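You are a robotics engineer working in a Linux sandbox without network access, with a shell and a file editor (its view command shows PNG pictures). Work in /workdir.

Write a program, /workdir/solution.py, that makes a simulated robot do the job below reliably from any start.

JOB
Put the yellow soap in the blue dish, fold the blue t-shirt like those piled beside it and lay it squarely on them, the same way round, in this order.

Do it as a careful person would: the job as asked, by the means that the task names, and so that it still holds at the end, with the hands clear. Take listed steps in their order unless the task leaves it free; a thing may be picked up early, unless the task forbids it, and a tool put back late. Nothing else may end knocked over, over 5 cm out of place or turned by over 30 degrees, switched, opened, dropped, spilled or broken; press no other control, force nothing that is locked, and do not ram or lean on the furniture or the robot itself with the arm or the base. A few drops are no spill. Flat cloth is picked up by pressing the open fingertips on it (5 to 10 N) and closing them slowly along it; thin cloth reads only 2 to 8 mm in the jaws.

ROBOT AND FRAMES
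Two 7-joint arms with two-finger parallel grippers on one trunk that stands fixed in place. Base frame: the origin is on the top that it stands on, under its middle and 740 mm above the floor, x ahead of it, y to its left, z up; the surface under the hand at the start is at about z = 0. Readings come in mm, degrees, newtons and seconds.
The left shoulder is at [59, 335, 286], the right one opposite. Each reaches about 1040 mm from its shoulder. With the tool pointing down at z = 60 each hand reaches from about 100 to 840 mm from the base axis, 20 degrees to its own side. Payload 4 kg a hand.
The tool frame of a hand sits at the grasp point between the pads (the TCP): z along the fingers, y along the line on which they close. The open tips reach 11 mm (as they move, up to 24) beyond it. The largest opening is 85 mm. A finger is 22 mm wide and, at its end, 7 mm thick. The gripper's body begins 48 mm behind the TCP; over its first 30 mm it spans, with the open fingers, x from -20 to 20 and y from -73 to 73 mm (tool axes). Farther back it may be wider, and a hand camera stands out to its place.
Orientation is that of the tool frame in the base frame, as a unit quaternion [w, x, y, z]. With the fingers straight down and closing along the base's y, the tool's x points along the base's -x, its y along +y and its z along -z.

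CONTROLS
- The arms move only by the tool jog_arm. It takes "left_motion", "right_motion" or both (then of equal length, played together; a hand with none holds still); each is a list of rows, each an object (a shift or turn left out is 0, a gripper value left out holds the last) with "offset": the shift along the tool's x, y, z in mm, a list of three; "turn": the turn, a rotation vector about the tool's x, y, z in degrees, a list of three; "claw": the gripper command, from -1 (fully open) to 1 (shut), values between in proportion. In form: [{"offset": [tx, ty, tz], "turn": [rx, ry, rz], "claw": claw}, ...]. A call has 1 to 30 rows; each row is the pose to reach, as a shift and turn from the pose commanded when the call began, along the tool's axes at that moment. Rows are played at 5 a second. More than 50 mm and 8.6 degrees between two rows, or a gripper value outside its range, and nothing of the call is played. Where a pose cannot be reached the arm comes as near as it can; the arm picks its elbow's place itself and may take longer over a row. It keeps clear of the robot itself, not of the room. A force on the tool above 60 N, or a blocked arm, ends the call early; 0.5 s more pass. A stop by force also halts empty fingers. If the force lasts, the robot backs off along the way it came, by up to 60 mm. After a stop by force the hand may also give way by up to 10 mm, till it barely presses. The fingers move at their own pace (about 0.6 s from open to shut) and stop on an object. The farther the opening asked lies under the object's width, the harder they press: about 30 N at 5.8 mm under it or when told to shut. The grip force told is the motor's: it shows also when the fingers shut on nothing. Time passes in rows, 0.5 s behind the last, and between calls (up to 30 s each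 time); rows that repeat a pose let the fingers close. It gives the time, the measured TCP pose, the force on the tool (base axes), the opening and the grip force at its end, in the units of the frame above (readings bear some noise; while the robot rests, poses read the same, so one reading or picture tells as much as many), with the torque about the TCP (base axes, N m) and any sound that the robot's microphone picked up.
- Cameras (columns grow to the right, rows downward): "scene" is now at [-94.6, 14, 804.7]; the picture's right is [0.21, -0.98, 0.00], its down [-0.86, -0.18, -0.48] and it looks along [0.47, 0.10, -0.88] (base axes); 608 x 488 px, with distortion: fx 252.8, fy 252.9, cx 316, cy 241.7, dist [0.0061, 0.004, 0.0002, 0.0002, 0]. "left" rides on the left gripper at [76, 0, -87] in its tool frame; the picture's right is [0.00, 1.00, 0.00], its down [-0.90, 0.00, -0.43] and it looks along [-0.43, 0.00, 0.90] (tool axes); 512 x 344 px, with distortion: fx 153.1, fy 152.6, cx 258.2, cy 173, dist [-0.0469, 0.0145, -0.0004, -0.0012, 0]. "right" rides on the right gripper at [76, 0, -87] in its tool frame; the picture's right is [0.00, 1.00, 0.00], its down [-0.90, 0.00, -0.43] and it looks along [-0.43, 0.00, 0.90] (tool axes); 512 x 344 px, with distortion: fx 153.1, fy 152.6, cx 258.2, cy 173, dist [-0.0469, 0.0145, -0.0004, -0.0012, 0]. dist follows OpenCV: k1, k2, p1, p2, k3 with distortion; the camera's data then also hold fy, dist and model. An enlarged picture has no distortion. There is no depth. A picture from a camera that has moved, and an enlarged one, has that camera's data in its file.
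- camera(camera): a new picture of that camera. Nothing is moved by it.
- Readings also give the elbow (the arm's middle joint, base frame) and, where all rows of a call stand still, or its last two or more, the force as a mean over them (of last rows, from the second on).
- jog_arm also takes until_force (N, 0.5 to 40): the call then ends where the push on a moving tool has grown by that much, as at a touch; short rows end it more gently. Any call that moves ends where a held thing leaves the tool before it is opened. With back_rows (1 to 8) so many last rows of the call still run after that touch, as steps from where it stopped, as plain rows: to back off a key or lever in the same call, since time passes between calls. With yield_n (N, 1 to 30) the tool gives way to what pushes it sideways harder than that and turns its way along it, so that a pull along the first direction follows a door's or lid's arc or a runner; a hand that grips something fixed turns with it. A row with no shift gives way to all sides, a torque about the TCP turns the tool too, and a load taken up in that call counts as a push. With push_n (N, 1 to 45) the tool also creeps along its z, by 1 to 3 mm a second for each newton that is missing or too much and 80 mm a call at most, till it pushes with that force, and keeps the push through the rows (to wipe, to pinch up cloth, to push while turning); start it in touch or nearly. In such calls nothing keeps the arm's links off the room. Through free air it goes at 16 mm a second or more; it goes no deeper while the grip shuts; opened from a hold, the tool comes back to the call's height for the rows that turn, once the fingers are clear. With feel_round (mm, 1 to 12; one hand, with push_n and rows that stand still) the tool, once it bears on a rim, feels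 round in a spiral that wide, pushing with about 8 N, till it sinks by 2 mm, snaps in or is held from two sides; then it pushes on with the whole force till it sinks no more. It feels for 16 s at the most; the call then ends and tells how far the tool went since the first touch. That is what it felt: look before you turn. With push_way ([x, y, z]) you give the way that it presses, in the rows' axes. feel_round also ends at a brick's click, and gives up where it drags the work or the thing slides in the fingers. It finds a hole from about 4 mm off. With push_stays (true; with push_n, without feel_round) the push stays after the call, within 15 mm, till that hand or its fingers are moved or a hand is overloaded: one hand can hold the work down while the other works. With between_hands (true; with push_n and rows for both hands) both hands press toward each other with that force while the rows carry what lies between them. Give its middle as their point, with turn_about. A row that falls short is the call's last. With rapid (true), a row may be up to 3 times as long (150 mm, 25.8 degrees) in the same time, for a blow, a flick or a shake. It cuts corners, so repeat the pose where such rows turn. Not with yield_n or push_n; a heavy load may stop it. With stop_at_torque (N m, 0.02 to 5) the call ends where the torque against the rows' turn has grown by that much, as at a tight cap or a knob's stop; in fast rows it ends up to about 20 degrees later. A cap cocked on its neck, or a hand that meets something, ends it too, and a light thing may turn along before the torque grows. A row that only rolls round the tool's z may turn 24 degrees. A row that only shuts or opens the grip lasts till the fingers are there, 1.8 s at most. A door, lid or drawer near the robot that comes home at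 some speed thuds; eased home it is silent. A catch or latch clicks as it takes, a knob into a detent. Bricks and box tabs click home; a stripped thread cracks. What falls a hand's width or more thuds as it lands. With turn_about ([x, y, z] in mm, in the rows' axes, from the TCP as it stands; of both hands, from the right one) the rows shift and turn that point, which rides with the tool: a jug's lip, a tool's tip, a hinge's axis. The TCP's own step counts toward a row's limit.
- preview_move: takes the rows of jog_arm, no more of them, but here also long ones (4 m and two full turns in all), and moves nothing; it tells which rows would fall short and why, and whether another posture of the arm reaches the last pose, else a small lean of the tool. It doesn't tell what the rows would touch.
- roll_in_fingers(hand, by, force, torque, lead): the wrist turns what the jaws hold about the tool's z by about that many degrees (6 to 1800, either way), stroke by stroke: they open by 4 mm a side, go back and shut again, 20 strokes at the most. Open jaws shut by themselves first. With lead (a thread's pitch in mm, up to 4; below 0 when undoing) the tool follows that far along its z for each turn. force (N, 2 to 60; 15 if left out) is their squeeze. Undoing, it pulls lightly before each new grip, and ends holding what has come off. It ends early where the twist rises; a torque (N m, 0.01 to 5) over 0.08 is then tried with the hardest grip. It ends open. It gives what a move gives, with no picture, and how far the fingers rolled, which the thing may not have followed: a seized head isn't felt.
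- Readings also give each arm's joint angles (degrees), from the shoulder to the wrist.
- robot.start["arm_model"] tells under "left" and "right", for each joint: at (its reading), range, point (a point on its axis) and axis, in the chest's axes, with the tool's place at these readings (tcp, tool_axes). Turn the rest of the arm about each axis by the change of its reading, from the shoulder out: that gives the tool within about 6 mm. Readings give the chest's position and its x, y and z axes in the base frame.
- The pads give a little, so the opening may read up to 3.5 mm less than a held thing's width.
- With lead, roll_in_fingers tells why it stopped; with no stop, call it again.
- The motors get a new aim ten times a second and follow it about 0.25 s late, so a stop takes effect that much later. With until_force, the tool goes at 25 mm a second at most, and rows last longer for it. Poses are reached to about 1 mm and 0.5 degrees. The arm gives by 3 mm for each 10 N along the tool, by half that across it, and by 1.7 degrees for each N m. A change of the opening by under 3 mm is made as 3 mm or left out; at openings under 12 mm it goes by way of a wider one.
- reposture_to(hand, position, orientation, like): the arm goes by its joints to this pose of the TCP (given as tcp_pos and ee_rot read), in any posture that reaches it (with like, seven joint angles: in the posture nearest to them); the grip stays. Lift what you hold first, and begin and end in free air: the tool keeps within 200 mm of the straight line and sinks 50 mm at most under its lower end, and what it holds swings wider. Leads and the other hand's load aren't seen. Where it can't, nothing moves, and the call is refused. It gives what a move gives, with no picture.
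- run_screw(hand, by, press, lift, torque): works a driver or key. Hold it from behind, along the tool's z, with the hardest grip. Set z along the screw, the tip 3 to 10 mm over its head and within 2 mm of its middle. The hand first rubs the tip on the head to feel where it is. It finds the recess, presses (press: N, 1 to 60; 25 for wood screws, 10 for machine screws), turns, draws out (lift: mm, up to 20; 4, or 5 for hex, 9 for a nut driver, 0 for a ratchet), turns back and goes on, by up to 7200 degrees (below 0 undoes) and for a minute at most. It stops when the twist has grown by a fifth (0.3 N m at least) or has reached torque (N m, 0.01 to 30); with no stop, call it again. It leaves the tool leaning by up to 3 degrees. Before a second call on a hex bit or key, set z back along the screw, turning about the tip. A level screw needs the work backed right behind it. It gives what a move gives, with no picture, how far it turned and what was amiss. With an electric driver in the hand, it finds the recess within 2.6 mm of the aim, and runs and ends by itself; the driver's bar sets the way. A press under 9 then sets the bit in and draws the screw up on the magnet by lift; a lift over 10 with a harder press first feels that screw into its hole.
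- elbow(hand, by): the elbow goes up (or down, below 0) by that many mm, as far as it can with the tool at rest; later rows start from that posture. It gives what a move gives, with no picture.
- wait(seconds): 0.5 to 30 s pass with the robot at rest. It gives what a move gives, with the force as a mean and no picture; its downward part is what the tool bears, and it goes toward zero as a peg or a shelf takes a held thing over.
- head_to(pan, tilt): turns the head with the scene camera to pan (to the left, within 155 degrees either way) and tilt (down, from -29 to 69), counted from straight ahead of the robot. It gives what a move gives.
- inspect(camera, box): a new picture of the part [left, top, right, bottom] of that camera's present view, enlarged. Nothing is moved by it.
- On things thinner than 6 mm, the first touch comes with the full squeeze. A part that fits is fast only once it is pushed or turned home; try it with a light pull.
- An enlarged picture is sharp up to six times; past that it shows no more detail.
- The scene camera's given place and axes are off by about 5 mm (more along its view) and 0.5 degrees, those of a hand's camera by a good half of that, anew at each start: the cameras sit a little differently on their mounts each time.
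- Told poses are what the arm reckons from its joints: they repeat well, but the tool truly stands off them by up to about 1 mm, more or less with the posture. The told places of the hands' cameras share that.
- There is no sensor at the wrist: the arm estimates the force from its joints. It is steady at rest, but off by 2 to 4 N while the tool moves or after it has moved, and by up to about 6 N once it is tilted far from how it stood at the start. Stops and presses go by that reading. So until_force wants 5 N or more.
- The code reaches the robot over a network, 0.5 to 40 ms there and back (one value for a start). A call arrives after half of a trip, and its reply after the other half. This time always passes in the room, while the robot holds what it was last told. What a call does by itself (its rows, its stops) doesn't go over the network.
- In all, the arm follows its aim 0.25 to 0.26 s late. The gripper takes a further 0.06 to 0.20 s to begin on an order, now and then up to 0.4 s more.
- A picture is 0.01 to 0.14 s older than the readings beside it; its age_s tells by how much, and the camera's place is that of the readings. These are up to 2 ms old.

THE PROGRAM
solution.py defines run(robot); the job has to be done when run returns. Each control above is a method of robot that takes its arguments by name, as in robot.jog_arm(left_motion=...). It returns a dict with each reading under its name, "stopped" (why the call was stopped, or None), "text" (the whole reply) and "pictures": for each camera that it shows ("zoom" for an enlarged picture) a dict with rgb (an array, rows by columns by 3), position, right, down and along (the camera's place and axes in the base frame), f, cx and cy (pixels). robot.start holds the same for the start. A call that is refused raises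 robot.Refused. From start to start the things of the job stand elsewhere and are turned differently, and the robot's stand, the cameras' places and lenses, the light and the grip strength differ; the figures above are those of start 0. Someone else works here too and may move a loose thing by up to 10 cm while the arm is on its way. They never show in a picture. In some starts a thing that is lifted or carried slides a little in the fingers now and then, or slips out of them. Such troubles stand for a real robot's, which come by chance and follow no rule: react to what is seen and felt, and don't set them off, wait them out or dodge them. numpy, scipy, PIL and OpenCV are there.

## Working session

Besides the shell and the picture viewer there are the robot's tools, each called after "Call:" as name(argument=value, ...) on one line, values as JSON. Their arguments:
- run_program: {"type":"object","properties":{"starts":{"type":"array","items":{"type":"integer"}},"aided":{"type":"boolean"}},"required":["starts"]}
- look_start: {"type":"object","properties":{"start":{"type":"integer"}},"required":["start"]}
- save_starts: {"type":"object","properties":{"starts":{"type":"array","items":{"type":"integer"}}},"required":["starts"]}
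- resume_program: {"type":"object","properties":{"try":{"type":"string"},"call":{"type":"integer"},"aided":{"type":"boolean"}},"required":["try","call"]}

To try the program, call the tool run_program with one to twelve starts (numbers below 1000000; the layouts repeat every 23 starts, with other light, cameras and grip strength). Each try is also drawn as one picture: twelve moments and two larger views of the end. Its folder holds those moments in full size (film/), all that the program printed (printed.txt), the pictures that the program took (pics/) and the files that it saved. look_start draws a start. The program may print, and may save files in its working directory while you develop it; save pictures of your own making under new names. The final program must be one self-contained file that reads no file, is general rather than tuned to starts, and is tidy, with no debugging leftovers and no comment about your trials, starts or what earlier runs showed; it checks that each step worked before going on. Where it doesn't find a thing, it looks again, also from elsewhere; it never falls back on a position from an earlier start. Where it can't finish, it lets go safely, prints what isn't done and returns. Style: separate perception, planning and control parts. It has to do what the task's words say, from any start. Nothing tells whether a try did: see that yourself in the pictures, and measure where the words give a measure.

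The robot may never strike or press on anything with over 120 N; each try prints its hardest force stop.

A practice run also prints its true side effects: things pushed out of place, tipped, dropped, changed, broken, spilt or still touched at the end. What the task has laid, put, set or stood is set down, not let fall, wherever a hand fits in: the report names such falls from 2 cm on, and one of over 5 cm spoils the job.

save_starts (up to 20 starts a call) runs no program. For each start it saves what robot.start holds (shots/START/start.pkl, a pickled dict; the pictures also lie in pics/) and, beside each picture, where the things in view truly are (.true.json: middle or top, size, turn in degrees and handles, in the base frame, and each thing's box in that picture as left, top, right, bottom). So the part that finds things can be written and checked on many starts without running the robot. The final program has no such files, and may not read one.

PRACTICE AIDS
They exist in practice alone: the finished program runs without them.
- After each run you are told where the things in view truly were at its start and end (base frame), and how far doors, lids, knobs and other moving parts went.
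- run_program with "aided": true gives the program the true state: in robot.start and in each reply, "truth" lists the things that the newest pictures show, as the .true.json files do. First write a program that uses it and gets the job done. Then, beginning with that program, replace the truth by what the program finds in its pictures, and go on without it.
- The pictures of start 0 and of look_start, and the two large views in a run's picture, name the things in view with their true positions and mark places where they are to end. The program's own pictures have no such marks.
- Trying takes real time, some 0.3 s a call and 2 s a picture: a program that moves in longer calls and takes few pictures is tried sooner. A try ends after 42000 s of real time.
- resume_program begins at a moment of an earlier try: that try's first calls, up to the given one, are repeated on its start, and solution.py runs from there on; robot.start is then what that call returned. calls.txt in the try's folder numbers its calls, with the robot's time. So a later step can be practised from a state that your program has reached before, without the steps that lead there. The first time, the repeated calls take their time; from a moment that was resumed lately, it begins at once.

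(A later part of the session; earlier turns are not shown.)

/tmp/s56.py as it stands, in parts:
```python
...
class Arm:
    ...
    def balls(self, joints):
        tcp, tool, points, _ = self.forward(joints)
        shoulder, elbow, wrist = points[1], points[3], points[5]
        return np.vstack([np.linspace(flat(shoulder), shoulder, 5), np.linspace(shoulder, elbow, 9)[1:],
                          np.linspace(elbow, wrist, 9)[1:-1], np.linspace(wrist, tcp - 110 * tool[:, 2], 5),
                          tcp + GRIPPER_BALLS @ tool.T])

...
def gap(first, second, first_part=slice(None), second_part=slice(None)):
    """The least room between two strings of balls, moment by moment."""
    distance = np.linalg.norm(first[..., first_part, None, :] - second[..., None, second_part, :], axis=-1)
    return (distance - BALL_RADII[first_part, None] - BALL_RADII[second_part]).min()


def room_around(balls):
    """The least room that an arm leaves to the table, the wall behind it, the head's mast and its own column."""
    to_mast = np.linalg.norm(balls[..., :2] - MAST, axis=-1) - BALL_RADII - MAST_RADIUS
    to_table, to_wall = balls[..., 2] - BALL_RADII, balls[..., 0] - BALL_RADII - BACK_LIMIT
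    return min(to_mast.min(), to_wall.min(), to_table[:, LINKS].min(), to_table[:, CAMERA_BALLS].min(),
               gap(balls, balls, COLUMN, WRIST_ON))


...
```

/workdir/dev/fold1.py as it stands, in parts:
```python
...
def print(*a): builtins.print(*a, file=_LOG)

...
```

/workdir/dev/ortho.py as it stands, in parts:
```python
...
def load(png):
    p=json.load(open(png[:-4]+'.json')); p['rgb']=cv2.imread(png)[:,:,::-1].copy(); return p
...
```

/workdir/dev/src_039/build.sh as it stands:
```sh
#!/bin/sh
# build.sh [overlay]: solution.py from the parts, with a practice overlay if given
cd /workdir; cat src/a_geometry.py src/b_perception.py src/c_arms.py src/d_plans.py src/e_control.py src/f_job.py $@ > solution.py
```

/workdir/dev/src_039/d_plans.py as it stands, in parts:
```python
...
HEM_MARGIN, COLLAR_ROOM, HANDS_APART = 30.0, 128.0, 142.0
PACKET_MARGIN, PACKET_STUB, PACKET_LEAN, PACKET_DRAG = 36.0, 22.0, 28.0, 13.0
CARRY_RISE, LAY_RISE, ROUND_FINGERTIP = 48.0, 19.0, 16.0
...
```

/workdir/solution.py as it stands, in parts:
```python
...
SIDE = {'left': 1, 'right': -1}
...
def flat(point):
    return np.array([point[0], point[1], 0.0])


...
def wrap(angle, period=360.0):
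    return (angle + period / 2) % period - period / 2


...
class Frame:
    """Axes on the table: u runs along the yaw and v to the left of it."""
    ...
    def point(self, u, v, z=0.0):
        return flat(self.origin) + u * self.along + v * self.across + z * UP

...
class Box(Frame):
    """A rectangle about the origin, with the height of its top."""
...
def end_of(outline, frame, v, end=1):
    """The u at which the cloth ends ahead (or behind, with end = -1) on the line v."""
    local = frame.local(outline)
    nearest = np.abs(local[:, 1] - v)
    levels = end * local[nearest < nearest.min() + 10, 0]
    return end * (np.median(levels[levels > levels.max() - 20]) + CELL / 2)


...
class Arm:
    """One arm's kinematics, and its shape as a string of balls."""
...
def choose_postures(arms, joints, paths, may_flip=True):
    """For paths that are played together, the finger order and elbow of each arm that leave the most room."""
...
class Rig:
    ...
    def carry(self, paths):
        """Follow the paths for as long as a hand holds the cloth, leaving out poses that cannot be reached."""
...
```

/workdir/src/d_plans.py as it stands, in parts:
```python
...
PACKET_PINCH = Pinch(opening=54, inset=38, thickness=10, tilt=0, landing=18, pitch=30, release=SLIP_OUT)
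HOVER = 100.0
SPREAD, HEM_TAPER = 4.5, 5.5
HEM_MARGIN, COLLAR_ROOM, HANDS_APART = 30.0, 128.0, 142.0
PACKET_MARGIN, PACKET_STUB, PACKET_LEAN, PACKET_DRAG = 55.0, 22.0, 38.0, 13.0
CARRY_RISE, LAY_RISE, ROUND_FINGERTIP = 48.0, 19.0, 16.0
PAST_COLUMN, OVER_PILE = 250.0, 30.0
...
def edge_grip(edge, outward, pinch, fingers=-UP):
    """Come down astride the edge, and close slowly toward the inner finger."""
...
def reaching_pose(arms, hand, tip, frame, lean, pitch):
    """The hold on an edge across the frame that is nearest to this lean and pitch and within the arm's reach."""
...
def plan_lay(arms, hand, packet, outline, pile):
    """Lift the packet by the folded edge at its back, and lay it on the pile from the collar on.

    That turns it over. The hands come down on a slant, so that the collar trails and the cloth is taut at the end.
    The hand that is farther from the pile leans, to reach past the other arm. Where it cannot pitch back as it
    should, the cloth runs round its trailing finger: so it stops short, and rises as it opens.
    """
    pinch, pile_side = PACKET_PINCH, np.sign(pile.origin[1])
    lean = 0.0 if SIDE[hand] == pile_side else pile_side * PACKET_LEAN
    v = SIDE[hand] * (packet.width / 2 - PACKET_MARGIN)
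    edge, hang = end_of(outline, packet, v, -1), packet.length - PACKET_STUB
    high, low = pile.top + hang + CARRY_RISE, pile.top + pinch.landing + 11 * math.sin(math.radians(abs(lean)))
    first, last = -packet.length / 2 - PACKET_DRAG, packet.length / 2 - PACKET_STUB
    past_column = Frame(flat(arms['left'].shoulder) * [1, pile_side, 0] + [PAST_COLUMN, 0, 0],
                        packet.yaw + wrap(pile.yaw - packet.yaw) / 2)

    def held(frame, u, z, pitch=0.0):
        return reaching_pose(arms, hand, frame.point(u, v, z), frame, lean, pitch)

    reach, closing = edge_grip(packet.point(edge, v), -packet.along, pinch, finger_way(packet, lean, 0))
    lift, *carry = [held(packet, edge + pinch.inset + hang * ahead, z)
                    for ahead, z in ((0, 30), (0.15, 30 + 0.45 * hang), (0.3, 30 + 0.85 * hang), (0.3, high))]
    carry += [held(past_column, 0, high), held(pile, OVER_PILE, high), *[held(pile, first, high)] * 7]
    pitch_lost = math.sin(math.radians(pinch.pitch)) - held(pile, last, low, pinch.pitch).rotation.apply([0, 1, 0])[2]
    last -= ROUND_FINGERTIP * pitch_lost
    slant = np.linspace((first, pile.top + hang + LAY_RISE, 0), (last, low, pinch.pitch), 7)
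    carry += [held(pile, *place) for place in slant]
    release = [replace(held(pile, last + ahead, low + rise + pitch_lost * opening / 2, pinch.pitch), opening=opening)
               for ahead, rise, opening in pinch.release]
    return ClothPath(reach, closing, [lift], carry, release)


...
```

```bash
cd /workdir; cat src/b_perception.py; cat dev/layroom.py dev/xroom.py dev/xv.sh dev/rv.sh
```

```text
# ======================================================================== perception

CELL = 2.0
VIEW_REACH = 560.0
ABOVE_FINGERS, WHOLE_PICTURE = 0.12, 0.9
RED = 0.14
SOAP_TOP, DISH_TOP, PACKET_TOP, PILE_GUESS, PILE_EDGE = 26.0, 18.0, 20.0, 40.0, 10.0
CORNER_MARGIN, CUFF_MARGIN = 20.0, 42.0
EDGE_TOLERANCE, STICKING_OUT = 25.0, 15.0


def disc(radius):
    size = 2 * round(radius / CELL) + 1
    return cv2.getStructuringElement(cv2.MORPH_ELLIPSE, (size, size))


def grow(mask, radius):
    return cv2.dilate(mask.astype(np.uint8), disc(radius)) > 0


def drop_thin(mask, radius):
    return cv2.morphologyEx(mask.astype(np.uint8), cv2.MORPH_OPEN, disc(radius)) > 0


@dataclass
class Patch:
    """A connected part of a top view: its cells, its outline on the table, and whether all of it is in view."""
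    mask: np.ndarray
    outline: np.ndarray
    whole: bool

    @property
    def area(self):
        return self.mask.sum() * CELL ** 2

    def box(self, top=0.0):
        """The smallest rectangle round it, with the long side as its axis."""
        centre, (length, width), yaw = cv2.minAreaRect(self.outline.astype(np.float32))
        if length < width:
            length, width, yaw = width, length, yaw + 90
        return Box(flat(centre), yaw, length + CELL, width + CELL, top)


@dataclass
class Sighting:
    box: Box
    patch: Patch
    view: 'TopView'


class TopView:
    """A picture laid on a level plane, without the robot's own parts: the balls, and the rows below `free_to`."""

    def __init__(self, picture, balls, height, free_to=ABOVE_FINGERS):
        self.picture, self.balls, self.height, self.free_to = picture, balls, height, free_to
        camera = np.asarray(picture['position'], float)
        self.corner = camera[:2] - VIEW_REACH
        steps = np.arange(0, 2 * VIEW_REACH, CELL)
        self.cells = np.stack(np.meshgrid(steps, steps), axis=-1) + self.corner
        rays = np.dstack([self.cells, np.full(self.cells.shape[:2], height)]) - camera
        depth = np.maximum(rays @ picture['along'], 1.0)
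        x, y = rays @ picture['right'] / depth, rays @ picture['down'] / depth
        k1, k2, p1, p2, k3 = picture['dist']
        r2 = x * x + y * y
        radial = 1 + r2 * (k1 + r2 * (k2 + r2 * k3))
        column = picture['cx'] + picture['f'] * (x * radial + 2 * p1 * x * y + p2 * (r2 + 2 * x * x))
        row = picture['cy'] + picture['fy'] * (y * radial + p1 * (r2 + 2 * y * y) + 2 * p2 * x * y)
        seen = ((r2 < 4) & (y < free_to) & (row >= 0) & (column >= 0)
                & (column <= picture['rgb'].shape[1] - 1)).astype(np.uint8)
        for ball, radius in balls:
            if ball[2] < camera[2] - 2 * radius:
                scale = (camera[2] - height) / (camera[2] - ball[2])
                centre = (camera[:2] + (ball - camera)[:2] * scale - self.corner) / CELL
                cv2.circle(seen, tuple(round(c) for c in centre), round(radius * scale / CELL), 0, -1)
        self.seen = cv2.copyMakeBorder(seen[1:-1, 1:-1], 1, 1, 1, 1, cv2.BORDER_CONSTANT, value=0) > 0
        smooth = cv2.GaussianBlur(picture['rgb'].astype(np.float32), (0, 0), 0.7) + 4
        self.red, self.green, self.blue = cv2.split(cv2.remap(
            smooth, np.float32(column), np.float32(row), cv2.INTER_LINEAR, borderMode=cv2.BORDER_REPLICATE))
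        self.greenness, self.blueness = np.log(self.green / self.red), np.log(self.blue / self.red)
        self.redness = self.blueness - 2 * self.greenness

    def at(self, height):
        return TopView(self.picture, self.balls, height, self.free_to)

    def patches(self, mask, least_area):
        """The connected parts of the mask with their holes filled, the largest first."""
        contours, _ = cv2.findContours((mask & self.seen).astype(np.uint8), cv2.RETR_EXTERNAL, cv2.CHAIN_APPROX_NONE)
        unseen, found = grow(~self.seen, 4), []
        for contour in sorted(contours, key=cv2.contourArea, reverse=True):
            if cv2.contourArea(contour) * CELL ** 2 >= least_area:
                filled = cv2.drawContours(np.zeros(mask.shape, np.uint8), [contour], -1, 1, -1) > 0
                found.append(Patch(filled, contour[:, 0] * CELL + self.corner, not (filled & unseen).any()))
        return found

    def sharpen(self, patch, feature, margin=8.0):
        """Move the outline to where the feature is halfway between the patch and its surroundings."""
        near = grow(patch.mask, margin)
        around = grow(near, 10) & ~near & self.seen
        if not around.any():
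            return patch
        level = (np.median(feature[patch.mask]) + np.median(feature[around])) / 2
        core = ~grow(~patch.mask, margin)
        return (self.patches(drop_thin(core | near & (feature > level), 2), patch.area / 3) or [patch])[0]


def fit_box(patch, yaw, top=0.0):
    """The rectangle along whose sides most of the outline runs, starting from about this yaw."""
    points = patch.outline
    for _ in range(4):
        frame = Frame(flat(points.mean(axis=0)), yaw)
        local = frame.local(points)
        low, high = np.percentile(local, [4, 96], axis=0)
        middle, half = (low + high) / 2, (high - low) / 2
        sides, slopes, weights = np.zeros((2, 2)), [], []
        for axis, end in itertools.product((0, 1), (0, 1)):
            run, level = local[:, 1 - axis] - middle[1 - axis], local[:, axis]
            on_side = (np.abs(run) < 0.8 * half[1 - axis]) & ((level > middle[axis]) == end)
            run, level = run[on_side], level[on_side]
            slope, sides[axis, end] = fit_line(run, level)
            slopes.append(slope if axis else -slope)
            weights.append(half[1 - axis] ** 2 / (2 + np.std(level - slope * run) ** 2))
        yaw += math.degrees(np.average(slopes, weights=weights))
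    return Box(frame.point(*sides.mean(axis=1)), frame.yaw, *(sides[:, 1] - sides[:, 0] + CELL), top)


def fit_packet(patch, yaw):
    """The rectangle of a folded shirt, its axis the one of its four that is nearest to this yaw."""
    return fit_box(patch, yaw + wrap(patch.box().yaw - yaw, 90), PACKET_TOP)


def fit_line(x, y):
    """Slope and intercept of a line that outliers hardly move."""
    if len(np.unique(x)) < 3:
        raise Failure('an edge could not be made out')
    weights = np.ones(len(x))
    for _ in range(8):
        slope, intercept = np.polyfit(x, y, 1, w=weights)
        weights = 1 / np.sqrt(np.maximum(np.abs(y - slope * x - intercept), 1.0))
    return slope, intercept


def find_pile(view):
    """The pile's top shirt; its axis runs from the collar to the folded edge, next to which the print lies."""
    for patch in view.patches(drop_thin(view.redness > RED, 4), 12000):
        level = np.percentile(view.redness[patch.mask], 60)
        hull = cv2.convexHull(np.argwhere(patch.mask)[:, ::-1].astype(np.int32))
        filled = cv2.fillConvexPoly(np.zeros(patch.mask.shape, np.uint8), hull, 1) > 0
        patch = view.patches(filled, 0)[0]
        box = patch.box()
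        if not (130 < box.width and box.length < 330 and patch.area > 0.7 * box.length * box.width):
            continue
        print_cells = view.cells[drop_thin(filled & (view.redness < 0.2 * level), 14)]
        if len(print_cells) * CELL ** 2 > 1200:
            to_print = azimuth(print_cells.mean(axis=0) - box.origin[:2])
            return Sighting(fit_box(patch, to_print + wrap(box.yaw - to_print, 90), view.height), patch, view)
    return None


def find_dish(view):
    """The small, deep blue thing. What lies in it makes it paler."""
    for least in (0.1, 0.4):
        blue = (view.blueness > least) & (view.greenness > least / 2) & (view.blue > 30)
        for patch in view.patches(drop_thin(blue, 2), 1500):
            box = patch.box()
            deep_blue = (view.blueness[patch.mask] > 0.5).sum() * CELL ** 2 > 200
            if 55 < box.width and box.length < 190 and (deep_blue or patch.whole):
                patch = view.sharpen(patch, view.blue - view.red)
                return Sighting(patch.box(view.height), patch, view)
    return None


def find_soap(view):
    """The pale yellow bar, brighter than its surroundings. It is preferred to a shine in the dish, which is bluer."""
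    pale = (view.greenness > -0.19) & (view.blueness < 0.02) & (view.green > np.median(view.green[view.seen]))
    bars = []
    for patch in view.patches(drop_thin(pale, 10), 1500):
        patch = view.sharpen(patch, view.green + view.red - np.maximum(4 * (view.blue - view.red), 0), 4)
        box, around = patch.box(view.height), grow(patch.mask, 24) & ~grow(patch.mask, 8) & view.seen
        if (25 < box.width < 72 and 45 < box.length < 115 and patch.area > 0.64 * box.length * box.width
                and around.any() and np.median(view.red[around]) < 0.87 * np.median(view.red[patch.mask])):
            bars.append(Sighting(box, patch, view))
    return min(bars, key=lambda bar: (not bar.patch.whole, np.median(view.blueness[bar.patch.mask])), default=None)


def soap_lies_in(dish):
    """Whether the bar shows inside the sighted dish, clear of its rim."""
    soap = find_soap(dish.view.at(SOAP_TOP))
    return soap is not None and dish.box.outside(soap.patch.outline).max() < -2


def dish_is_at(view, dish):
    """Whether as much of the dish as is in view lies where it is expected."""
    free = view.seen & ~grow((view.greenness > -0.19) & (view.blueness < 0.2), 4)
    expected, blue = free & (dish.outside(view.cells) < 0), free & (view.blueness > 0.2) & (view.greenness > 0.1)
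    blue &= dish.outside(view.cells) < 25
    return expected.sum() * CELL ** 2 > 2500 and (expected & blue).sum() > 0.78 * (expected | blue).sum()


def cloth_patch(view):
    """The light blue cloth."""
    bluish = (view.greenness > -0.04) & (view.blueness > -0.04) & view.seen
    if not bluish.any():
        return None
    bright = view.green > 0.4 * np.percentile(view.green[bluish], 80)
    patches = [patch for patch in view.patches(drop_thin(bluish & bright, 4), 15000)
               if np.median(view.blueness[patch.mask]) > 0.0]
    return view.sharpen(patches[0], np.where(bright, view.blue - view.red, -255), 6) if patches else None


def find_cloth(view):
    patch = cloth_patch(view)
    if patch is None:
        return None
    low, high = patch.outline.min(axis=0), patch.outline.max(axis=0)
    return Sighting(Box(flat((low + high) / 2), 0.0, *(high - low)), patch, view)


@dataclass
class Edge:
    """A point on the cloth's edge, and the way out across it."""
    point: np.ndarray
    outward: np.ndarray


def mirror_axis(outline):
    """The yaw from the collar to the hem of a shirt that lies open."""
    points = outline[::6] - outline[::6].mean(axis=0)

    def mismatch(yaw):
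        local = Frame(np.zeros(3), yaw).local(points)
        local[:, 1] -= (local[:, 1].min() + local[:, 1].max()) / 2
        return np.linalg.norm(local[:, None] - local * [1, -1], axis=-1).min(axis=1).mean()

    yaw = min(np.arange(0.0, 180, 3), key=mismatch)
    local = Frame(np.zeros(3), yaw).local(points)
    sleeves = local[[local[:, 1].argmin(), local[:, 1].argmax()], 0].mean()
    return wrap(yaw + (180 if sleeves > (local[:, 0].min() + local[:, 0].max()) / 2 else 0))


def side_edge(outline, frame, side):
    """The straight edge on this side (1 is left) of the body's lower half: a point on it near the hem, and its yaw."""
    u, v = frame.local(outline).T
    hem = np.percentile(u, 95)
    lower = (u < hem - 30) & (u > hem - 0.5 * (hem - u.min()))
    on_edge = lower & (side * (v - v[lower].mean()) > 0)
    slope, level = fit_line(u[on_edge] - hem, v[on_edge])
    return Frame(frame.point(hem, level + side * CELL / 2), frame.yaw + math.degrees(math.atan(slope)))


def end_of(outline, frame, v, end=1):
    """The u at which the cloth ends ahead (or behind, with end = -1) on the line v."""
    local = frame.local(outline)
    nearest = np.abs(local[:, 1] - v)
    levels = end * local[nearest < nearest.min() + 10, 0]
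    return end * (np.median(levels[levels > levels.max() - 20]) + CELL / 2)


def find_hem_corner(outline, yaw, side):
    """The side edge next to the hem."""
    edge = side_edge(outline, Frame(np.zeros(3), yaw), side)
    return Edge(edge.point(end_of(outline, edge, -side * 25) - CORNER_MARGIN, 0), side * edge.across)


def find_cuff(outline, yaw, side):
    """The cuff next to its upper corner, if a sleeve stands out on this side."""
    edge = side_edge(outline, Frame(np.zeros(3), yaw), side)
    local = edge.local(outline)
    tip = local[np.argmax(side * local[:, 1])]
    distance = np.linalg.norm(local - tip, axis=1)
    cuff, top = (local[(distance > 20) & (distance < 85) & (way * (local[:, 0] - tip[0]) > 5)] for way in (1, -1))
    if side * tip[1] < 40 or min(len(cuff), len(top)) < 10:
        return None
    (slope, level), (top_slope, top_level) = fit_line(*cuff.T), fit_line(*top.T)
    corner = np.clip((top_level - level) / (slope - top_slope), tip[0] - 20, tip[0] + 20)
    along = unit(edge.along + slope * edge.across)
    return Edge(edge.point(corner, level + slope * corner + side * CELL / 2) + CUFF_MARGIN * along,
                side * np.cross(UP, along))


def find_swing(before, after, strip):
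    """The angle by which the strip has swung about its hem between two views; 0 if its two edges do not agree.

    The edges are compared a quarter of the length from the collar, which is two thirds of it from the hands.
    """
    edges = []
    for patch, side in itertools.product(map(cloth_patch, (before, after)), (1, -1)):
        if patch is None:
            return 0.0
        u, v = strip.local(patch.outline).T
        on_edge = (np.abs(u - u.min() - strip.length / 4) < 45) & (np.abs(side * v - strip.width / 2) < 40)
        if on_edge.sum() < 30:
            return 0.0
        edges.append(v[on_edge].mean())
    shifts = np.subtract(edges[2:], edges[:2])
    return -math.degrees(shifts.mean() / (strip.length * 2 / 3)) if np.ptp(shifts) < 14 else 0.0


def shows_print(packet, shirt):
    """Whether the shirt's print lies on top, in the half ahead of the packet's middle."""
    view, mask = shirt.view, shirt.patch.mask
    cells = view.cells[drop_thin(mask & (view.blueness < np.median(view.blueness[mask]) - 0.2), 14)]
    return len(cells) * CELL ** 2 > 1200 and packet.local(cells.mean(axis=0))[0] > 0


def find_fault(shirt, pile):
    """What keeps the sighted shirt from lying neatly on the pile as it was sighted before, or None."""
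    packet, outline = fit_packet(shirt.patch, pile.box.yaw), shirt.patch.outline
    if not shows_print(packet, shirt):
        return 'it does not lie the same way round as the others'
    pile_edges = pile.box.extents(pile.patch.outline)
    at_widest = np.ptp(packet.extents(outline)[:, 1]) - np.ptp(pile_edges[:, 1])
    if max(abs(packet.length - pile.box.length), abs(packet.width - pile.box.width), at_widest) > EDGE_TOLERANCE:
        return 'its size is not that of the others'
    if np.abs(pile.box.extents(outline) - pile_edges).max() > EDGE_TOLERANCE:
        return 'its edges are off those of the pile'
    without_collar = outline[packet.local(outline)[:, 0] > -packet.length / 2]
    return 'a part of it sticks out' if packet.outside(without_collar).max() > STICKING_OUT else None
"""layroom.py FILE: room for the lay on the piles of all recent runs"""
import sys, glob, pickle, os
sys.path.insert(0,'/workdir/dev')
import chk2, importlib.util, numpy as np
spec=importlib.util.spec_from_file_location('sol',sys.argv[1]); m=importlib.util.module_from_spec(spec); sys.modules['sol']=m; spec.loader.exec_module(m)
if not os.path.exists('/tmp/piles.pkl'):
    P={}
    for run in ('030','031'):
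        for d in sorted(glob.glob(f'/workdir/runs/{run}_start*')):
            s=int(d.split('start')[-1]); b=chk2.last_views(run,s)[1].box; P[s]=(b.origin,b.yaw)
    pickle.dump(P,open('/tmp/piles.pkl','wb'))
P=pickle.load(open('/tmp/piles.pkl','rb'))
st=pickle.load(open('/workdir/shots/0/start.pkl','rb')); arms={h:m.Arm(st,h) for h in m.HANDS}; J={h:arms[h].at for h in m.HANDS}
packet=m.Box(np.array([442.,100,0]),-3,238,195,20); c=[packet.point(a*119,b*97) for a,b in ((1,1),(1,-1),(-1,-1),(-1,1))]
outline=np.concatenate([np.linspace(a,b,80) for a,b in zip(c,c[1:]+c[:1])])[:,:2]; out=[]
for s,(o,yaw) in P.items():
    pile=m.Box(o,yaw,232,208,41); paths={h:m.plan_lay(arms,h,packet,outline,pile) for h in m.HANDS}
    b,r=m.choose_postures(arms,J,{h:p.outline() for h,p in paths.items()})
    p=paths['right'].carry[11]; w=p.rotation.apply(m.UP); pl=paths['left'].carry[11].rotation.apply(m.UP)
    out.append(f"{s}:{r:.0f}(R {np.degrees(np.arcsin(w@pile.across)):.0f}/{np.degrees(np.arcsin(-w@pile.along)):.0f} L {np.degrees(np.arcsin(pl@pile.across)):.0f}/{np.degrees(np.arcsin(-pl@pile.along)):.0f})")
print(*out,sep='  ')
"""xroom.py: room and angles for the variant in solution.py (built with o_r3.py)"""
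import sys, os, pickle, importlib.util, numpy as np, builtins
os.makedirs('/tmp/x',exist_ok=True); os.chdir('/tmp/x')
spec=importlib.util.spec_from_file_location('sol','/workdir/solution.py'); m=importlib.util.module_from_spec(spec); sys.modules['sol']=m; spec.loader.exec_module(m); m.log=print
st=pickle.load(open('/workdir/shots/0/start.pkl','rb'))
class R: start=st
job=m.Job(R()); pile,packet=m.restore(job); arms=job.rig.arms; base=dict(m.X)
for v in sys.argv[1:] or ['']:
    m.X.update(base); m.X.update(eval(f'dict({v})')); paths=m.plan_both(arms,packet,job.cloth.patch.outline,job.pile)
    b,r=m.choose_postures(arms,job.rig.joints(),{h:p.outline() for h,p in paths.items()})
    print(v,'room',round(r),b and {h:(round(s.room),'cam',int(np.sign(s.path[0].rotation.apply([1,0,0])[1]))) for h,s in b.items()})
    for h in m.HANDS: print('  ',h[0],*['%.0f/%.0f'%m.angles(q,job.pile) for q in paths[h].carry[4:6]+paths[h].carry[12:]+paths[h].release[4:5]])
#!/bin/sh
# xv.sh "k=v,...": build a resumed-lay variant
cd /workdir; echo "X.update($1)" > dev/o_x.py; src/build.sh dev/log.py dev/o_r3.py dev/o_x.py; echo "- resume variant: $1" >> NOTES.md
#!/bin/sh
# rv.sh RUN start: states and views of a resumed lay
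cd /workdir; grep -E "STATE|FAULT|Trace|Error|NO GRIP" runs/$1_start$2/log.txt | cut -c1-300; grep push_n runs/$1_start$2/log.txt | cut -c1-200
python dev/cl.py $1 1 480 170 -1 $2; cp dev/m.png runs/$1_start$2/v_top.png
python dev/mont.py 3 480 runs/$1_start$2/v_hang.png runs/$1_start$2/v_held.png runs/$1_start$2/v_top.png; date -u
```

```bash
cd /workdir; cp -r src dev/src_041; python - <<'E'
import re
p='src/d_plans.py'; s=open(p).read()
s=s.replace("SPREAD, HEM_TAPER = 4.5, 5.5","SPREAD, HEM_TAPER = 6.0, 5.5")
s=s.replace("PACKET_MARGIN, PACKET_STUB, PACKET_LEAN, PACKET_DRAG = 55.0, 22.0, 38.0, 13.0","PACKET_MARGIN, PACKET_STUB, PACKET_LEAN, PACKET_DRAG = 36.0, 22.0, 28.0, 13.0")
old=s[s.index("    That turns it over. The hands come down"):s.index("    pitch_lost = ")]
new='''    That turns it over. The hands come down on a slant, so that the collar trails and the cloth is taut at the end.
    Both pinch upright, so that the layers are taken alike. The hand that is farther from the pile then leans, to
    reach past the other arm. Where it cannot pitch back as it should, the cloth runs round its trailing finger:
    so it stops short, and rises as it opens.
    """
    pinch, pile_side = PACKET_PINCH, np.sign(pile.origin[1])
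    lean = 0.0 if SIDE[hand] == pile_side else pile_side * PACKET_LEAN
    v, dip = SIDE[hand] * (packet.width / 2 - PACKET_MARGIN), HALF_FINGER * math.sin(math.radians(abs(lean)))
    edge, hang = end_of(outline, packet, v, -1), packet.length - PACKET_STUB
    high, low = pile.top + hang + CARRY_RISE, pile.top + pinch.landing + dip
    first, last = -packet.length / 2 - PACKET_DRAG, packet.length / 2 - PACKET_STUB
    past_column = Frame(flat(arms['left'].shoulder) * [1, pile_side, 0] + [PAST_COLUMN, 0, 0],
                        packet.yaw + wrap(pile.yaw - packet.yaw) / 2)

    def held(frame, u, z, pitch=0.0, leaning=1.0):
        return reaching_pose(arms, hand, frame.point(u, v, z), frame, leaning * lean, pitch)

    reach, closing = edge_grip(packet.point(edge, v), -packet.along, pinch)
    rises = (0, 30, 0), (0.15, 30 + 0.45 * hang, 0.3), (0.3, 30 + 0.85 * hang, 0.7), (0.3, high, 1)
    lift, *carry = [held(packet, edge + pinch.inset + hang * ahead, z + dip / 2, 0, leaning)
                    for ahead, z, leaning in rises]
    carry += [held(past_column, 0, high), held(pile, OVER_PILE, high), *[held(pile, first, high + dip / 2)] * 7]
'''
s=s.replace(old,new)
s=s.replace("slant = np.linspace((first, pile.top + hang + LAY_RISE, 0)","slant = np.linspace((first, pile.top + hang + LAY_RISE + dip / 2, 0)")
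s=s.replace("HOVER = 100.0","HOVER, HALF_FINGER = 100.0, 11.0")
open(p,'w').write(s)
E
src/build.sh; cp solution.py /tmp/s1.py; src/build.sh; cat > dev/layroom3.py <<'E'
"""layroom3.py FILE [k=v...]: room for the lay on the piles of all recent runs, with the cameras' sides"""
import sys, pickle, importlib.util, numpy as np
spec=importlib.util.spec_from_file_location('sol',sys.argv[1]); m=importlib.util.module_from_spec(spec); sys.modules['sol']=m; spec.loader.exec_module(m)
for a in sys.argv[2:]: k,v=a.split('='); setattr(m,k,eval(v))
P=pickle.load(open('/tmp/piles.pkl','rb'))
st=pickle.load(open('/workdir/shots/0/start.pkl','rb')); arms={h:m.Arm(st,h) for h in m.HANDS}; J={h:arms[h].at for h in m.HANDS}
packet=m.Box(np.array([442.,100,0]),-3,238,195,20); c=[packet.point(a*119,b*97) for a,b in ((1,1),(1,-1),(-1,-1),(-1,1))]
outline=np.concatenate([np.linspace(a,b,80) for a,b in zip(c,c[1:]+c[:1])])[:,:2]
for s,(o,yaw) in sorted(P.items(),key=lambda kv:kv[1][1]):
    pile=m.Box(o,yaw,232,208,41); paths={h:m.plan_lay(arms,h,packet,outline,pile) for h in m.HANDS}
    b,r=m.choose_postures(arms,J,{h:p.outline() for h,p in paths.items()})
    w=paths['right'].carry[-1].rotation.apply(m.UP); pl=paths['left'].carry[-1].rotation.apply(m.UP)
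    cams=b and {h[0]:(round(q.room),int(np.sign(q.path[0].rotation.apply([1,0,0])[1]))) for h,q in b.items()}
    print(f"{s} L{s%23} pile {o[0]:.0f},{o[1]:.0f} yaw {yaw:.0f}: room {r:.0f} {cams} (R {np.degrees(np.arcsin(w@pile.across)):.0f}/{np.degrees(np.arcsin(-w@pile.along)):.0f} L {np.degrees(np.arcsin(pl@pile.across)):.0f}/{np.degrees(np.arcsin(-pl@pile.along)):.0f})",flush=True)
E
(python dev/layroom3.py /tmp/s1.py > /tmp/r1.txt &  python dev/layroom3.py dev/solution_039.py > /tmp/r0.txt; wait); cat /tmp/r1.txt; echo; cat /tmp/r0.txt
```

```text
220 L13 pile 253,561 yaw -32: room -7 {'l': (61, 1), 'r': (-7, -1)} (R 28/26 L -0/30)
219 L12 pile 242,545 yaw -23: room -7 {'l': (61, 1), 'r': (-7, -1)} (R 28/26 L -0/30)
210 L3 pile 266,539 yaw -22: room -7 {'l': (61, 1), 'r': (-7, -1)} (R 28/26 L -0/30)
222 L15 pile 269,561 yaw -21: room -7 {'l': (61, 1), 'r': (-7, -1)} (R 28/26 L 0/30)
213 L6 pile 266,516 yaw -16: room -3 {'l': (61, 1), 'r': (-3, -1)} (R 28/26 L -0/30)
209 L2 pile 268,545 yaw -14: room 5 {'l': (61, 1), 'r': (5, -1)} (R 30/26 L -0/30)
205 L21 pile 209,525 yaw -10: room -5 {'l': (61, 1), 'r': (1, -1)} (R 28/26 L 0/30)
211 L4 pile 226,540 yaw -9: room -6 {'l': (61, 1), 'r': (2, -1)} (R 30/24 L 0/30)
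214 L7 pile 265,472 yaw -7: room 15 {'l': (61, 1), 'r': (15, -1)} (R 28/26 L 0/30)
223 L16 pile 227,518 yaw -7: room 11 {'l': (61, 1), 'r': (17, -1)} (R 30/26 L -0/30)
200 L16 pile 225,518 yaw -6: room 10 {'l': (61, 1), 'r': (18, -1)} (R 30/26 L 0/30)
216 L9 pile 250,516 yaw -4: room 20 {'l': (61, 1), 'r': (20, -1)} (R 32/20 L -0/30)
206 L22 pile 248,487 yaw -4: room 19 {'l': (61, 1), 'r': (19, -1)} (R 30/26 L -0/30)
204 L20 pile 206,520 yaw -1: room 5 {'l': (61, 1), 'r': (9, -1)} (R 32/22 L 0/30)
217 L10 pile 215,532 yaw -0: room 8 {'l': (61, 1), 'r': (13, -1)} (R 34/18 L 0/30)
207 L0 pile 195,527 yaw 3: room -3 {'l': (61, 1), 'r': (3, -1)} (R 34/18 L -0/30)
218 L11 pile 252,531 yaw 4: room 33 {'l': (61, 1), 'r': (34, -1)} (R 40/14 L 0/30)
208 L1 pile 230,549 yaw 8: room 26 {'l': (61, 1), 'r': (30, -1)} (R 42/9 L -0/30)
202 L18 pile 236,543 yaw 10: room 35 {'l': (61, 1), 'r': (36, -1)} (R 42/6 L -0/30)
215 L8 pile 260,533 yaw 13: room 35 {'l': (61, 1), 'r': (47, -1)} (R 40/0 L -0/30)
221 L14 pile 216,527 yaw 14: room 30 {'l': (61, 1), 'r': (30, -1)} (R 38/5 L -0/30)
203 L19 pile 246,544 yaw 14: room 35 {'l': (61, 1), 'r': (48, -1)} (R 40/-2 L 0/30)
201 L17 pile 246,553 yaw 22: room 35 {'l': (61, 1), 'r': (69, -1)} (R 40/-11 L -0/30)
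212 L5 pile 248,545 yaw 31: room 35 {'l': (61, 1), 'r': (76, -1)} (R 38/-17 L 0/30)

220 L13 pile 253,561 yaw -32: room 33 {'l': (42, 1), 'r': (73, 1)} (R 28/26 L -0/30)
219 L12 pile 242,545 yaw -23: room 29 {'l': (61, 1), 'r': (73, 1)} (R 28/26 L -0/30)
210 L3 pile 266,539 yaw -22: room 29 {'l': (61, 1), 'r': (71, 1)} (R 28/26 L -0/30)
222 L15 pile 269,561 yaw -21: room 32 {'l': (61, 1), 'r': (70, 1)} (R 28/26 L 0/30)
213 L6 pile 266,516 yaw -16: room 34 {'l': (61, 1), 'r': (79, 1)} (R 28/26 L -0/30)
209 L2 pile 268,545 yaw -14: room 34 {'l': (61, 1), 'r': (80, 1)} (R 30/26 L -0/30)
205 L21 pile 209,525 yaw -10: room 28 {'l': (61, 1), 'r': (76, 1)} (R 28/26 L 0/30)
211 L4 pile 226,540 yaw -9: room 34 {'l': (61, 1), 'r': (87, 1)} (R 30/24 L 0/30)
214 L7 pile 265,472 yaw -7: room 32 {'l': (61, 1), 'r': (87, 1)} (R 28/26 L 0/30)
223 L16 pile 227,518 yaw -7: room 31 {'l': (61, 1), 'r': (87, 1)} (R 30/26 L -0/30)
200 L16 pile 225,518 yaw -6: room 31 {'l': (61, 1), 'r': (87, 1)} (R 30/26 L 0/30)
216 L9 pile 250,516 yaw -4: room 34 {'l': (61, 1), 'r': (87, 1)} (R 32/20 L -0/30)
206 L22 pile 248,487 yaw -4: room 34 {'l': (61, 1), 'r': (87, 1)} (R 30/26 L -0/30)
204 L20 pile 206,520 yaw -1: room 32 {'l': (61, 1), 'r': (86, 1)} (R 32/22 L 0/30)
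217 L10 pile 215,532 yaw -0: room 34 {'l': (61, 1), 'r': (87, 1)} (R 34/18 L 0/30)
207 L0 pile 195,527 yaw 3: room 32 {'l': (61, 1), 'r': (87, 1)} (R 34/18 L -0/30)
218 L11 pile 252,531 yaw 4: room 34 {'l': (61, 1), 'r': (87, 1)} (R 40/14 L 0/30)
208 L1 pile 230,549 yaw 8: room 34 {'l': (61, 1), 'r': (87, 1)} (R 42/9 L -0/30)
202 L18 pile 236,543 yaw 10: room 34 {'l': (61, 1), 'r': (87, 1)} (R 42/6 L -0/30)
215 L8 pile 260,533 yaw 13: room 34 {'l': (61, 1), 'r': (87, 1)} (R 40/0 L -0/30)
221 L14 pile 216,527 yaw 14: room 31 {'l': (61, 1), 'r': (87, 1)} (R 38/5 L -0/30)
203 L19 pile 246,544 yaw 14: room 34 {'l': (61, 1), 'r': (87, 1)} (R 40/-2 L 0/30)
201 L17 pile 246,553 yaw 22: room 34 {'l': (61, 1), 'r': (87, 1)} (R 40/-11 L -0/30)
212 L5 pile 248,545 yaw 31: room 45 {'l': (61, 1), 'r': (50, -1)} (R 38/-17 L 0/30)
```

```bash
cd /workdir; cat > dev/laydiag.py <<'E'
"""laydiag.py FILE start [k=v]: what limits the room in the lay"""
import sys, pickle, importlib.util, numpy as np
spec=importlib.util.spec_from_file_location('sol',sys.argv[1]); m=importlib.util.module_from_spec(spec); sys.modules['sol']=m; spec.loader.exec_module(m)
for a in sys.argv[3:]: k,v=a.split('='); setattr(m,k,eval(v))
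P=pickle.load(open('/tmp/piles.pkl','rb')); np.set_printoptions(precision=0,suppress=True,linewidth=200)
st=pickle.load(open('/workdir/shots/0/start.pkl','rb')); arms={h:m.Arm(st,h) for h in m.HANDS}; J={h:arms[h].at for h in m.HANDS}
packet=m.Box(np.array([442.,100,0]),-3,238,195,20); c=[packet.point(a*119,b*97) for a,b in ((1,1),(1,-1),(-1,-1),(-1,1))]
outline=np.concatenate([np.linspace(a,b,80) for a,b in zip(c,c[1:]+c[:1])])[:,:2]
print(arms['right'].range.T)
for s in map(int,sys.argv[2].split(',')):
    o,yaw=P[s]; pile=m.Box(o,yaw,232,208,41); paths={h:m.plan_lay(arms,h,packet,outline,pile) for h in m.HANDS}
    b,r=m.choose_postures(arms,J,{h:p.outline() for h,p in paths.items()}); print(s,yaw,r)
    R,L=b['right'],b['left']
    for i,(p,j) in enumerate(zip(R.path,R.joints)):
        a=arms['right']; lim=(np.minimum(j-a.range[:,0],a.range[:,1]-j)*m.LIMIT_WEIGHTS)
        if i%2==0: print(i,p.position,j,'lim',round(lim.min()),lim.argmin()+1,'around',round(m.room_around(R.balls[i:i+1])),'gap',round(m.gap(R.balls[i],L.balls[i])))
E
python dev/laydiag.py /tmp/s1.py 220,205
```

```text
[[-175. -126. -175.    2. -175. -117. -175.]
 [ 175.  126.  175.  145.  175.  117.  175.]]
220 -31.56945641411319 -7.449159289900194
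0 [330.  44. 131.] [ 14.  64. -86.  97.  65.  83. 159.] lim 32 7 around 161 gap 35
2 [330.  44.  51.] [ 15.  71. -79. 101.  73.  76. 155.] lim 39 7 around 114 gap 35
4 [357.  43.  57.] [ 13.  71. -80.  98.  72.  78. 160.] lim 30 7 around 120 gap 35
6 [389.  38. 154.] [  4.  65. -89.  96.  67.  79. 168.] lim 14 7 around 160 gap 54
8 [421.  31. 239.] [  -7.   63. -100.   94.   63.   77.  175.] lim -1 7 around 159 gap 74
10 [421.  28. 329.] [ -12.   59. -110.   90.   58.   79.  179.] lim -7 7 around 159 gap 85
12 [368. 121. 328.] [   3.   53. -101.   89.   61.   73.  163.] lim 25 7 around 160 gap 84
14 [315. 214. 327.] [ 21.  50. -91.  81.  64.  72. 149.] lim 51 7 around 162 gap 85
16 [277. 315. 326.] [ 39.  53. -82.  67.  68.  72. 141.] lim 68 7 around 163 gap 87
18 [254. 425. 325.] [ 54.  59. -76.  46.  72.  71. 138.] lim 75 7 around 164 gap 70
20 [211. 499. 324.] [ 64.  65. -78.  30.  70.  67. 138.] lim 75 7 around 150 gap 32
22 [148. 540. 322.] [ 63.  70. -85.  30.  64.  57. 135.] lim 80 7 around 151 gap 16
24 [116. 560. 321.] [ 64.  73. -89.  30.  61.  52. 135.] lim 81 7 around 150 gap 9
26 [116. 560. 321.] [ 64.  73. -89.  30.  61.  52. 135.] lim 81 7 around 150 gap 9
28 [116. 560. 321.] [ 64.  73. -89.  30.  61.  52. 135.] lim 81 7 around 150 gap 9
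30 [115. 560. 293.] [ 65.  74. -87.  30.  63.  52. 134.] lim 82 7 around 144 gap 8
32 [175. 524. 226.] [ 65.  73. -78.  31.  69.  61. 136.] lim 78 7 around 142 gap 22
34 [238. 485. 156.] [ 57.  75. -74.  44.  73.  57. 133.] lim 83 7 around 164 gap 52
36 [306. 443.  83.] [ 41.  83. -78.  56.  72.  44. 137.] lim 75 7 around 92 gap 85
38 [306. 443.  83.] [ 41.  83. -78.  56.  72.  44. 137.] lim 75 7 around 92 gap 85
40 [323. 432.  93.] [ 39.  82. -79.  57.  71.  46. 139.] lim 72 7 around 102 gap 85
42 [339. 423. 113.] [ 37.  81. -81.  56.  70.  48. 141.] lim 68 7 around 123 gap 85
205 -10.228399017661394 -5.096584428372822
0 [330.  44. 131.] [  66.   32.   18.   99.  -12.   51. -136.] lim 78 7 around 140 gap 35
2 [330.  44.  51.] [  64.   40.   15.  103.  -16.   39. -133.] lim 84 7 around 114 gap 35
4 [357.  43.  57.] [  61.   41.   15.  100.  -15.   42. -131.] lim 88 7 around 120 gap 35
6 [389.  38. 154.] [  54.   30.   14.   98.  -17.   48. -125.] lim 101 7 around 164 gap 54
8 [421.  31. 239.] [  43.   22.   10.   96.  -25.   53. -113.] lim 123 7 around 164 gap 74
10 [421.  28. 329.] [  38.   15.    9.   91.  -30.   61. -111.] lim 129 7 around 163 gap 85
12 [373. 120. 328.] [  50.   17.    7.   89.  -25.   55. -127.] lim 95 7 around 164 gap 85
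14 [325. 212. 327.] [  62.   23.    7.   81.  -19.   53. -144.] lim 63 7 around 165 gap 85
16 [283. 305. 326.] [  72.   31.    9.   68.  -16.   54. -157.] lim 36 7 around 118 gap 87
18 [245. 399. 326.] [  79.   42.   11.   51.  -14.   58. -168.] lim 14 7 around 73 gap 80
20 [203. 451. 324.] [  76.   51.    7.   33.  -21.   67. -173.] lim 4 7 around 85 gap 62
22 [157. 461. 320.] [  69.   57.   -4.   28.  -35.   72. -174.] lim 3 7 around 123 gap 39
24 [111. 470. 317.] [  64.   64.  -15.   29.  -48.   73. -173.] lim 5 7 around 146 gap 13
26 [ 88. 475. 315.] [  63.   68.  -20.   30.  -54.   73. -171.] lim 8 7 around 152 gap -1
28 [ 88. 475. 315.] [  63.   68.  -20.   30.  -54.   73. -171.] lim 8 7 around 152 gap -1
30 [ 88. 475. 315.] [  63.   68.  -20.   30.  -54.   73. -171.] lim 8 7 around 152 gap -1
32 [ 87. 475. 288.] [  64.   67.  -18.   32.  -51.   71. -170.] lim 10 7 around 146 gap -5
34 [107. 471. 270.] [  69.   62.   -9.   32.  -40.   69. -172.] lim 5 7 around 124 gap -2
36 [133. 466. 245.] [  75.   58.    1.   33.  -30.   67. -174.] lim 2 7 around 94 gap 4
38 [184. 455. 192.] [  77.   55.    5.   48.  -24.   52. -168.] lim 14 7 around 80 gap 40
40 [263. 441. 120.] [  63.   64.   -4.   46.  -32.   52. -155.] lim 41 7 around 132 gap 85
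42 [302. 434.  83.] [  57.   71.   -8.   39.  -35.   56. -150.] lim 50 7 around 92 gap 85
44 [314. 432.  86.] [  56.   71.   -7.   37.  -35.   58. -150.] lim 49 7 around 95 gap 85
46 [346. 426.  95.] [  55.   72.   -6.   32.  -33.   62. -151.] lim 48 7 around 106 gap 85
48 [339. 426. 167.] [  55.   67.   -7.   33.  -34.   64. -154.] lim 42 7 around 164 gap 88
```

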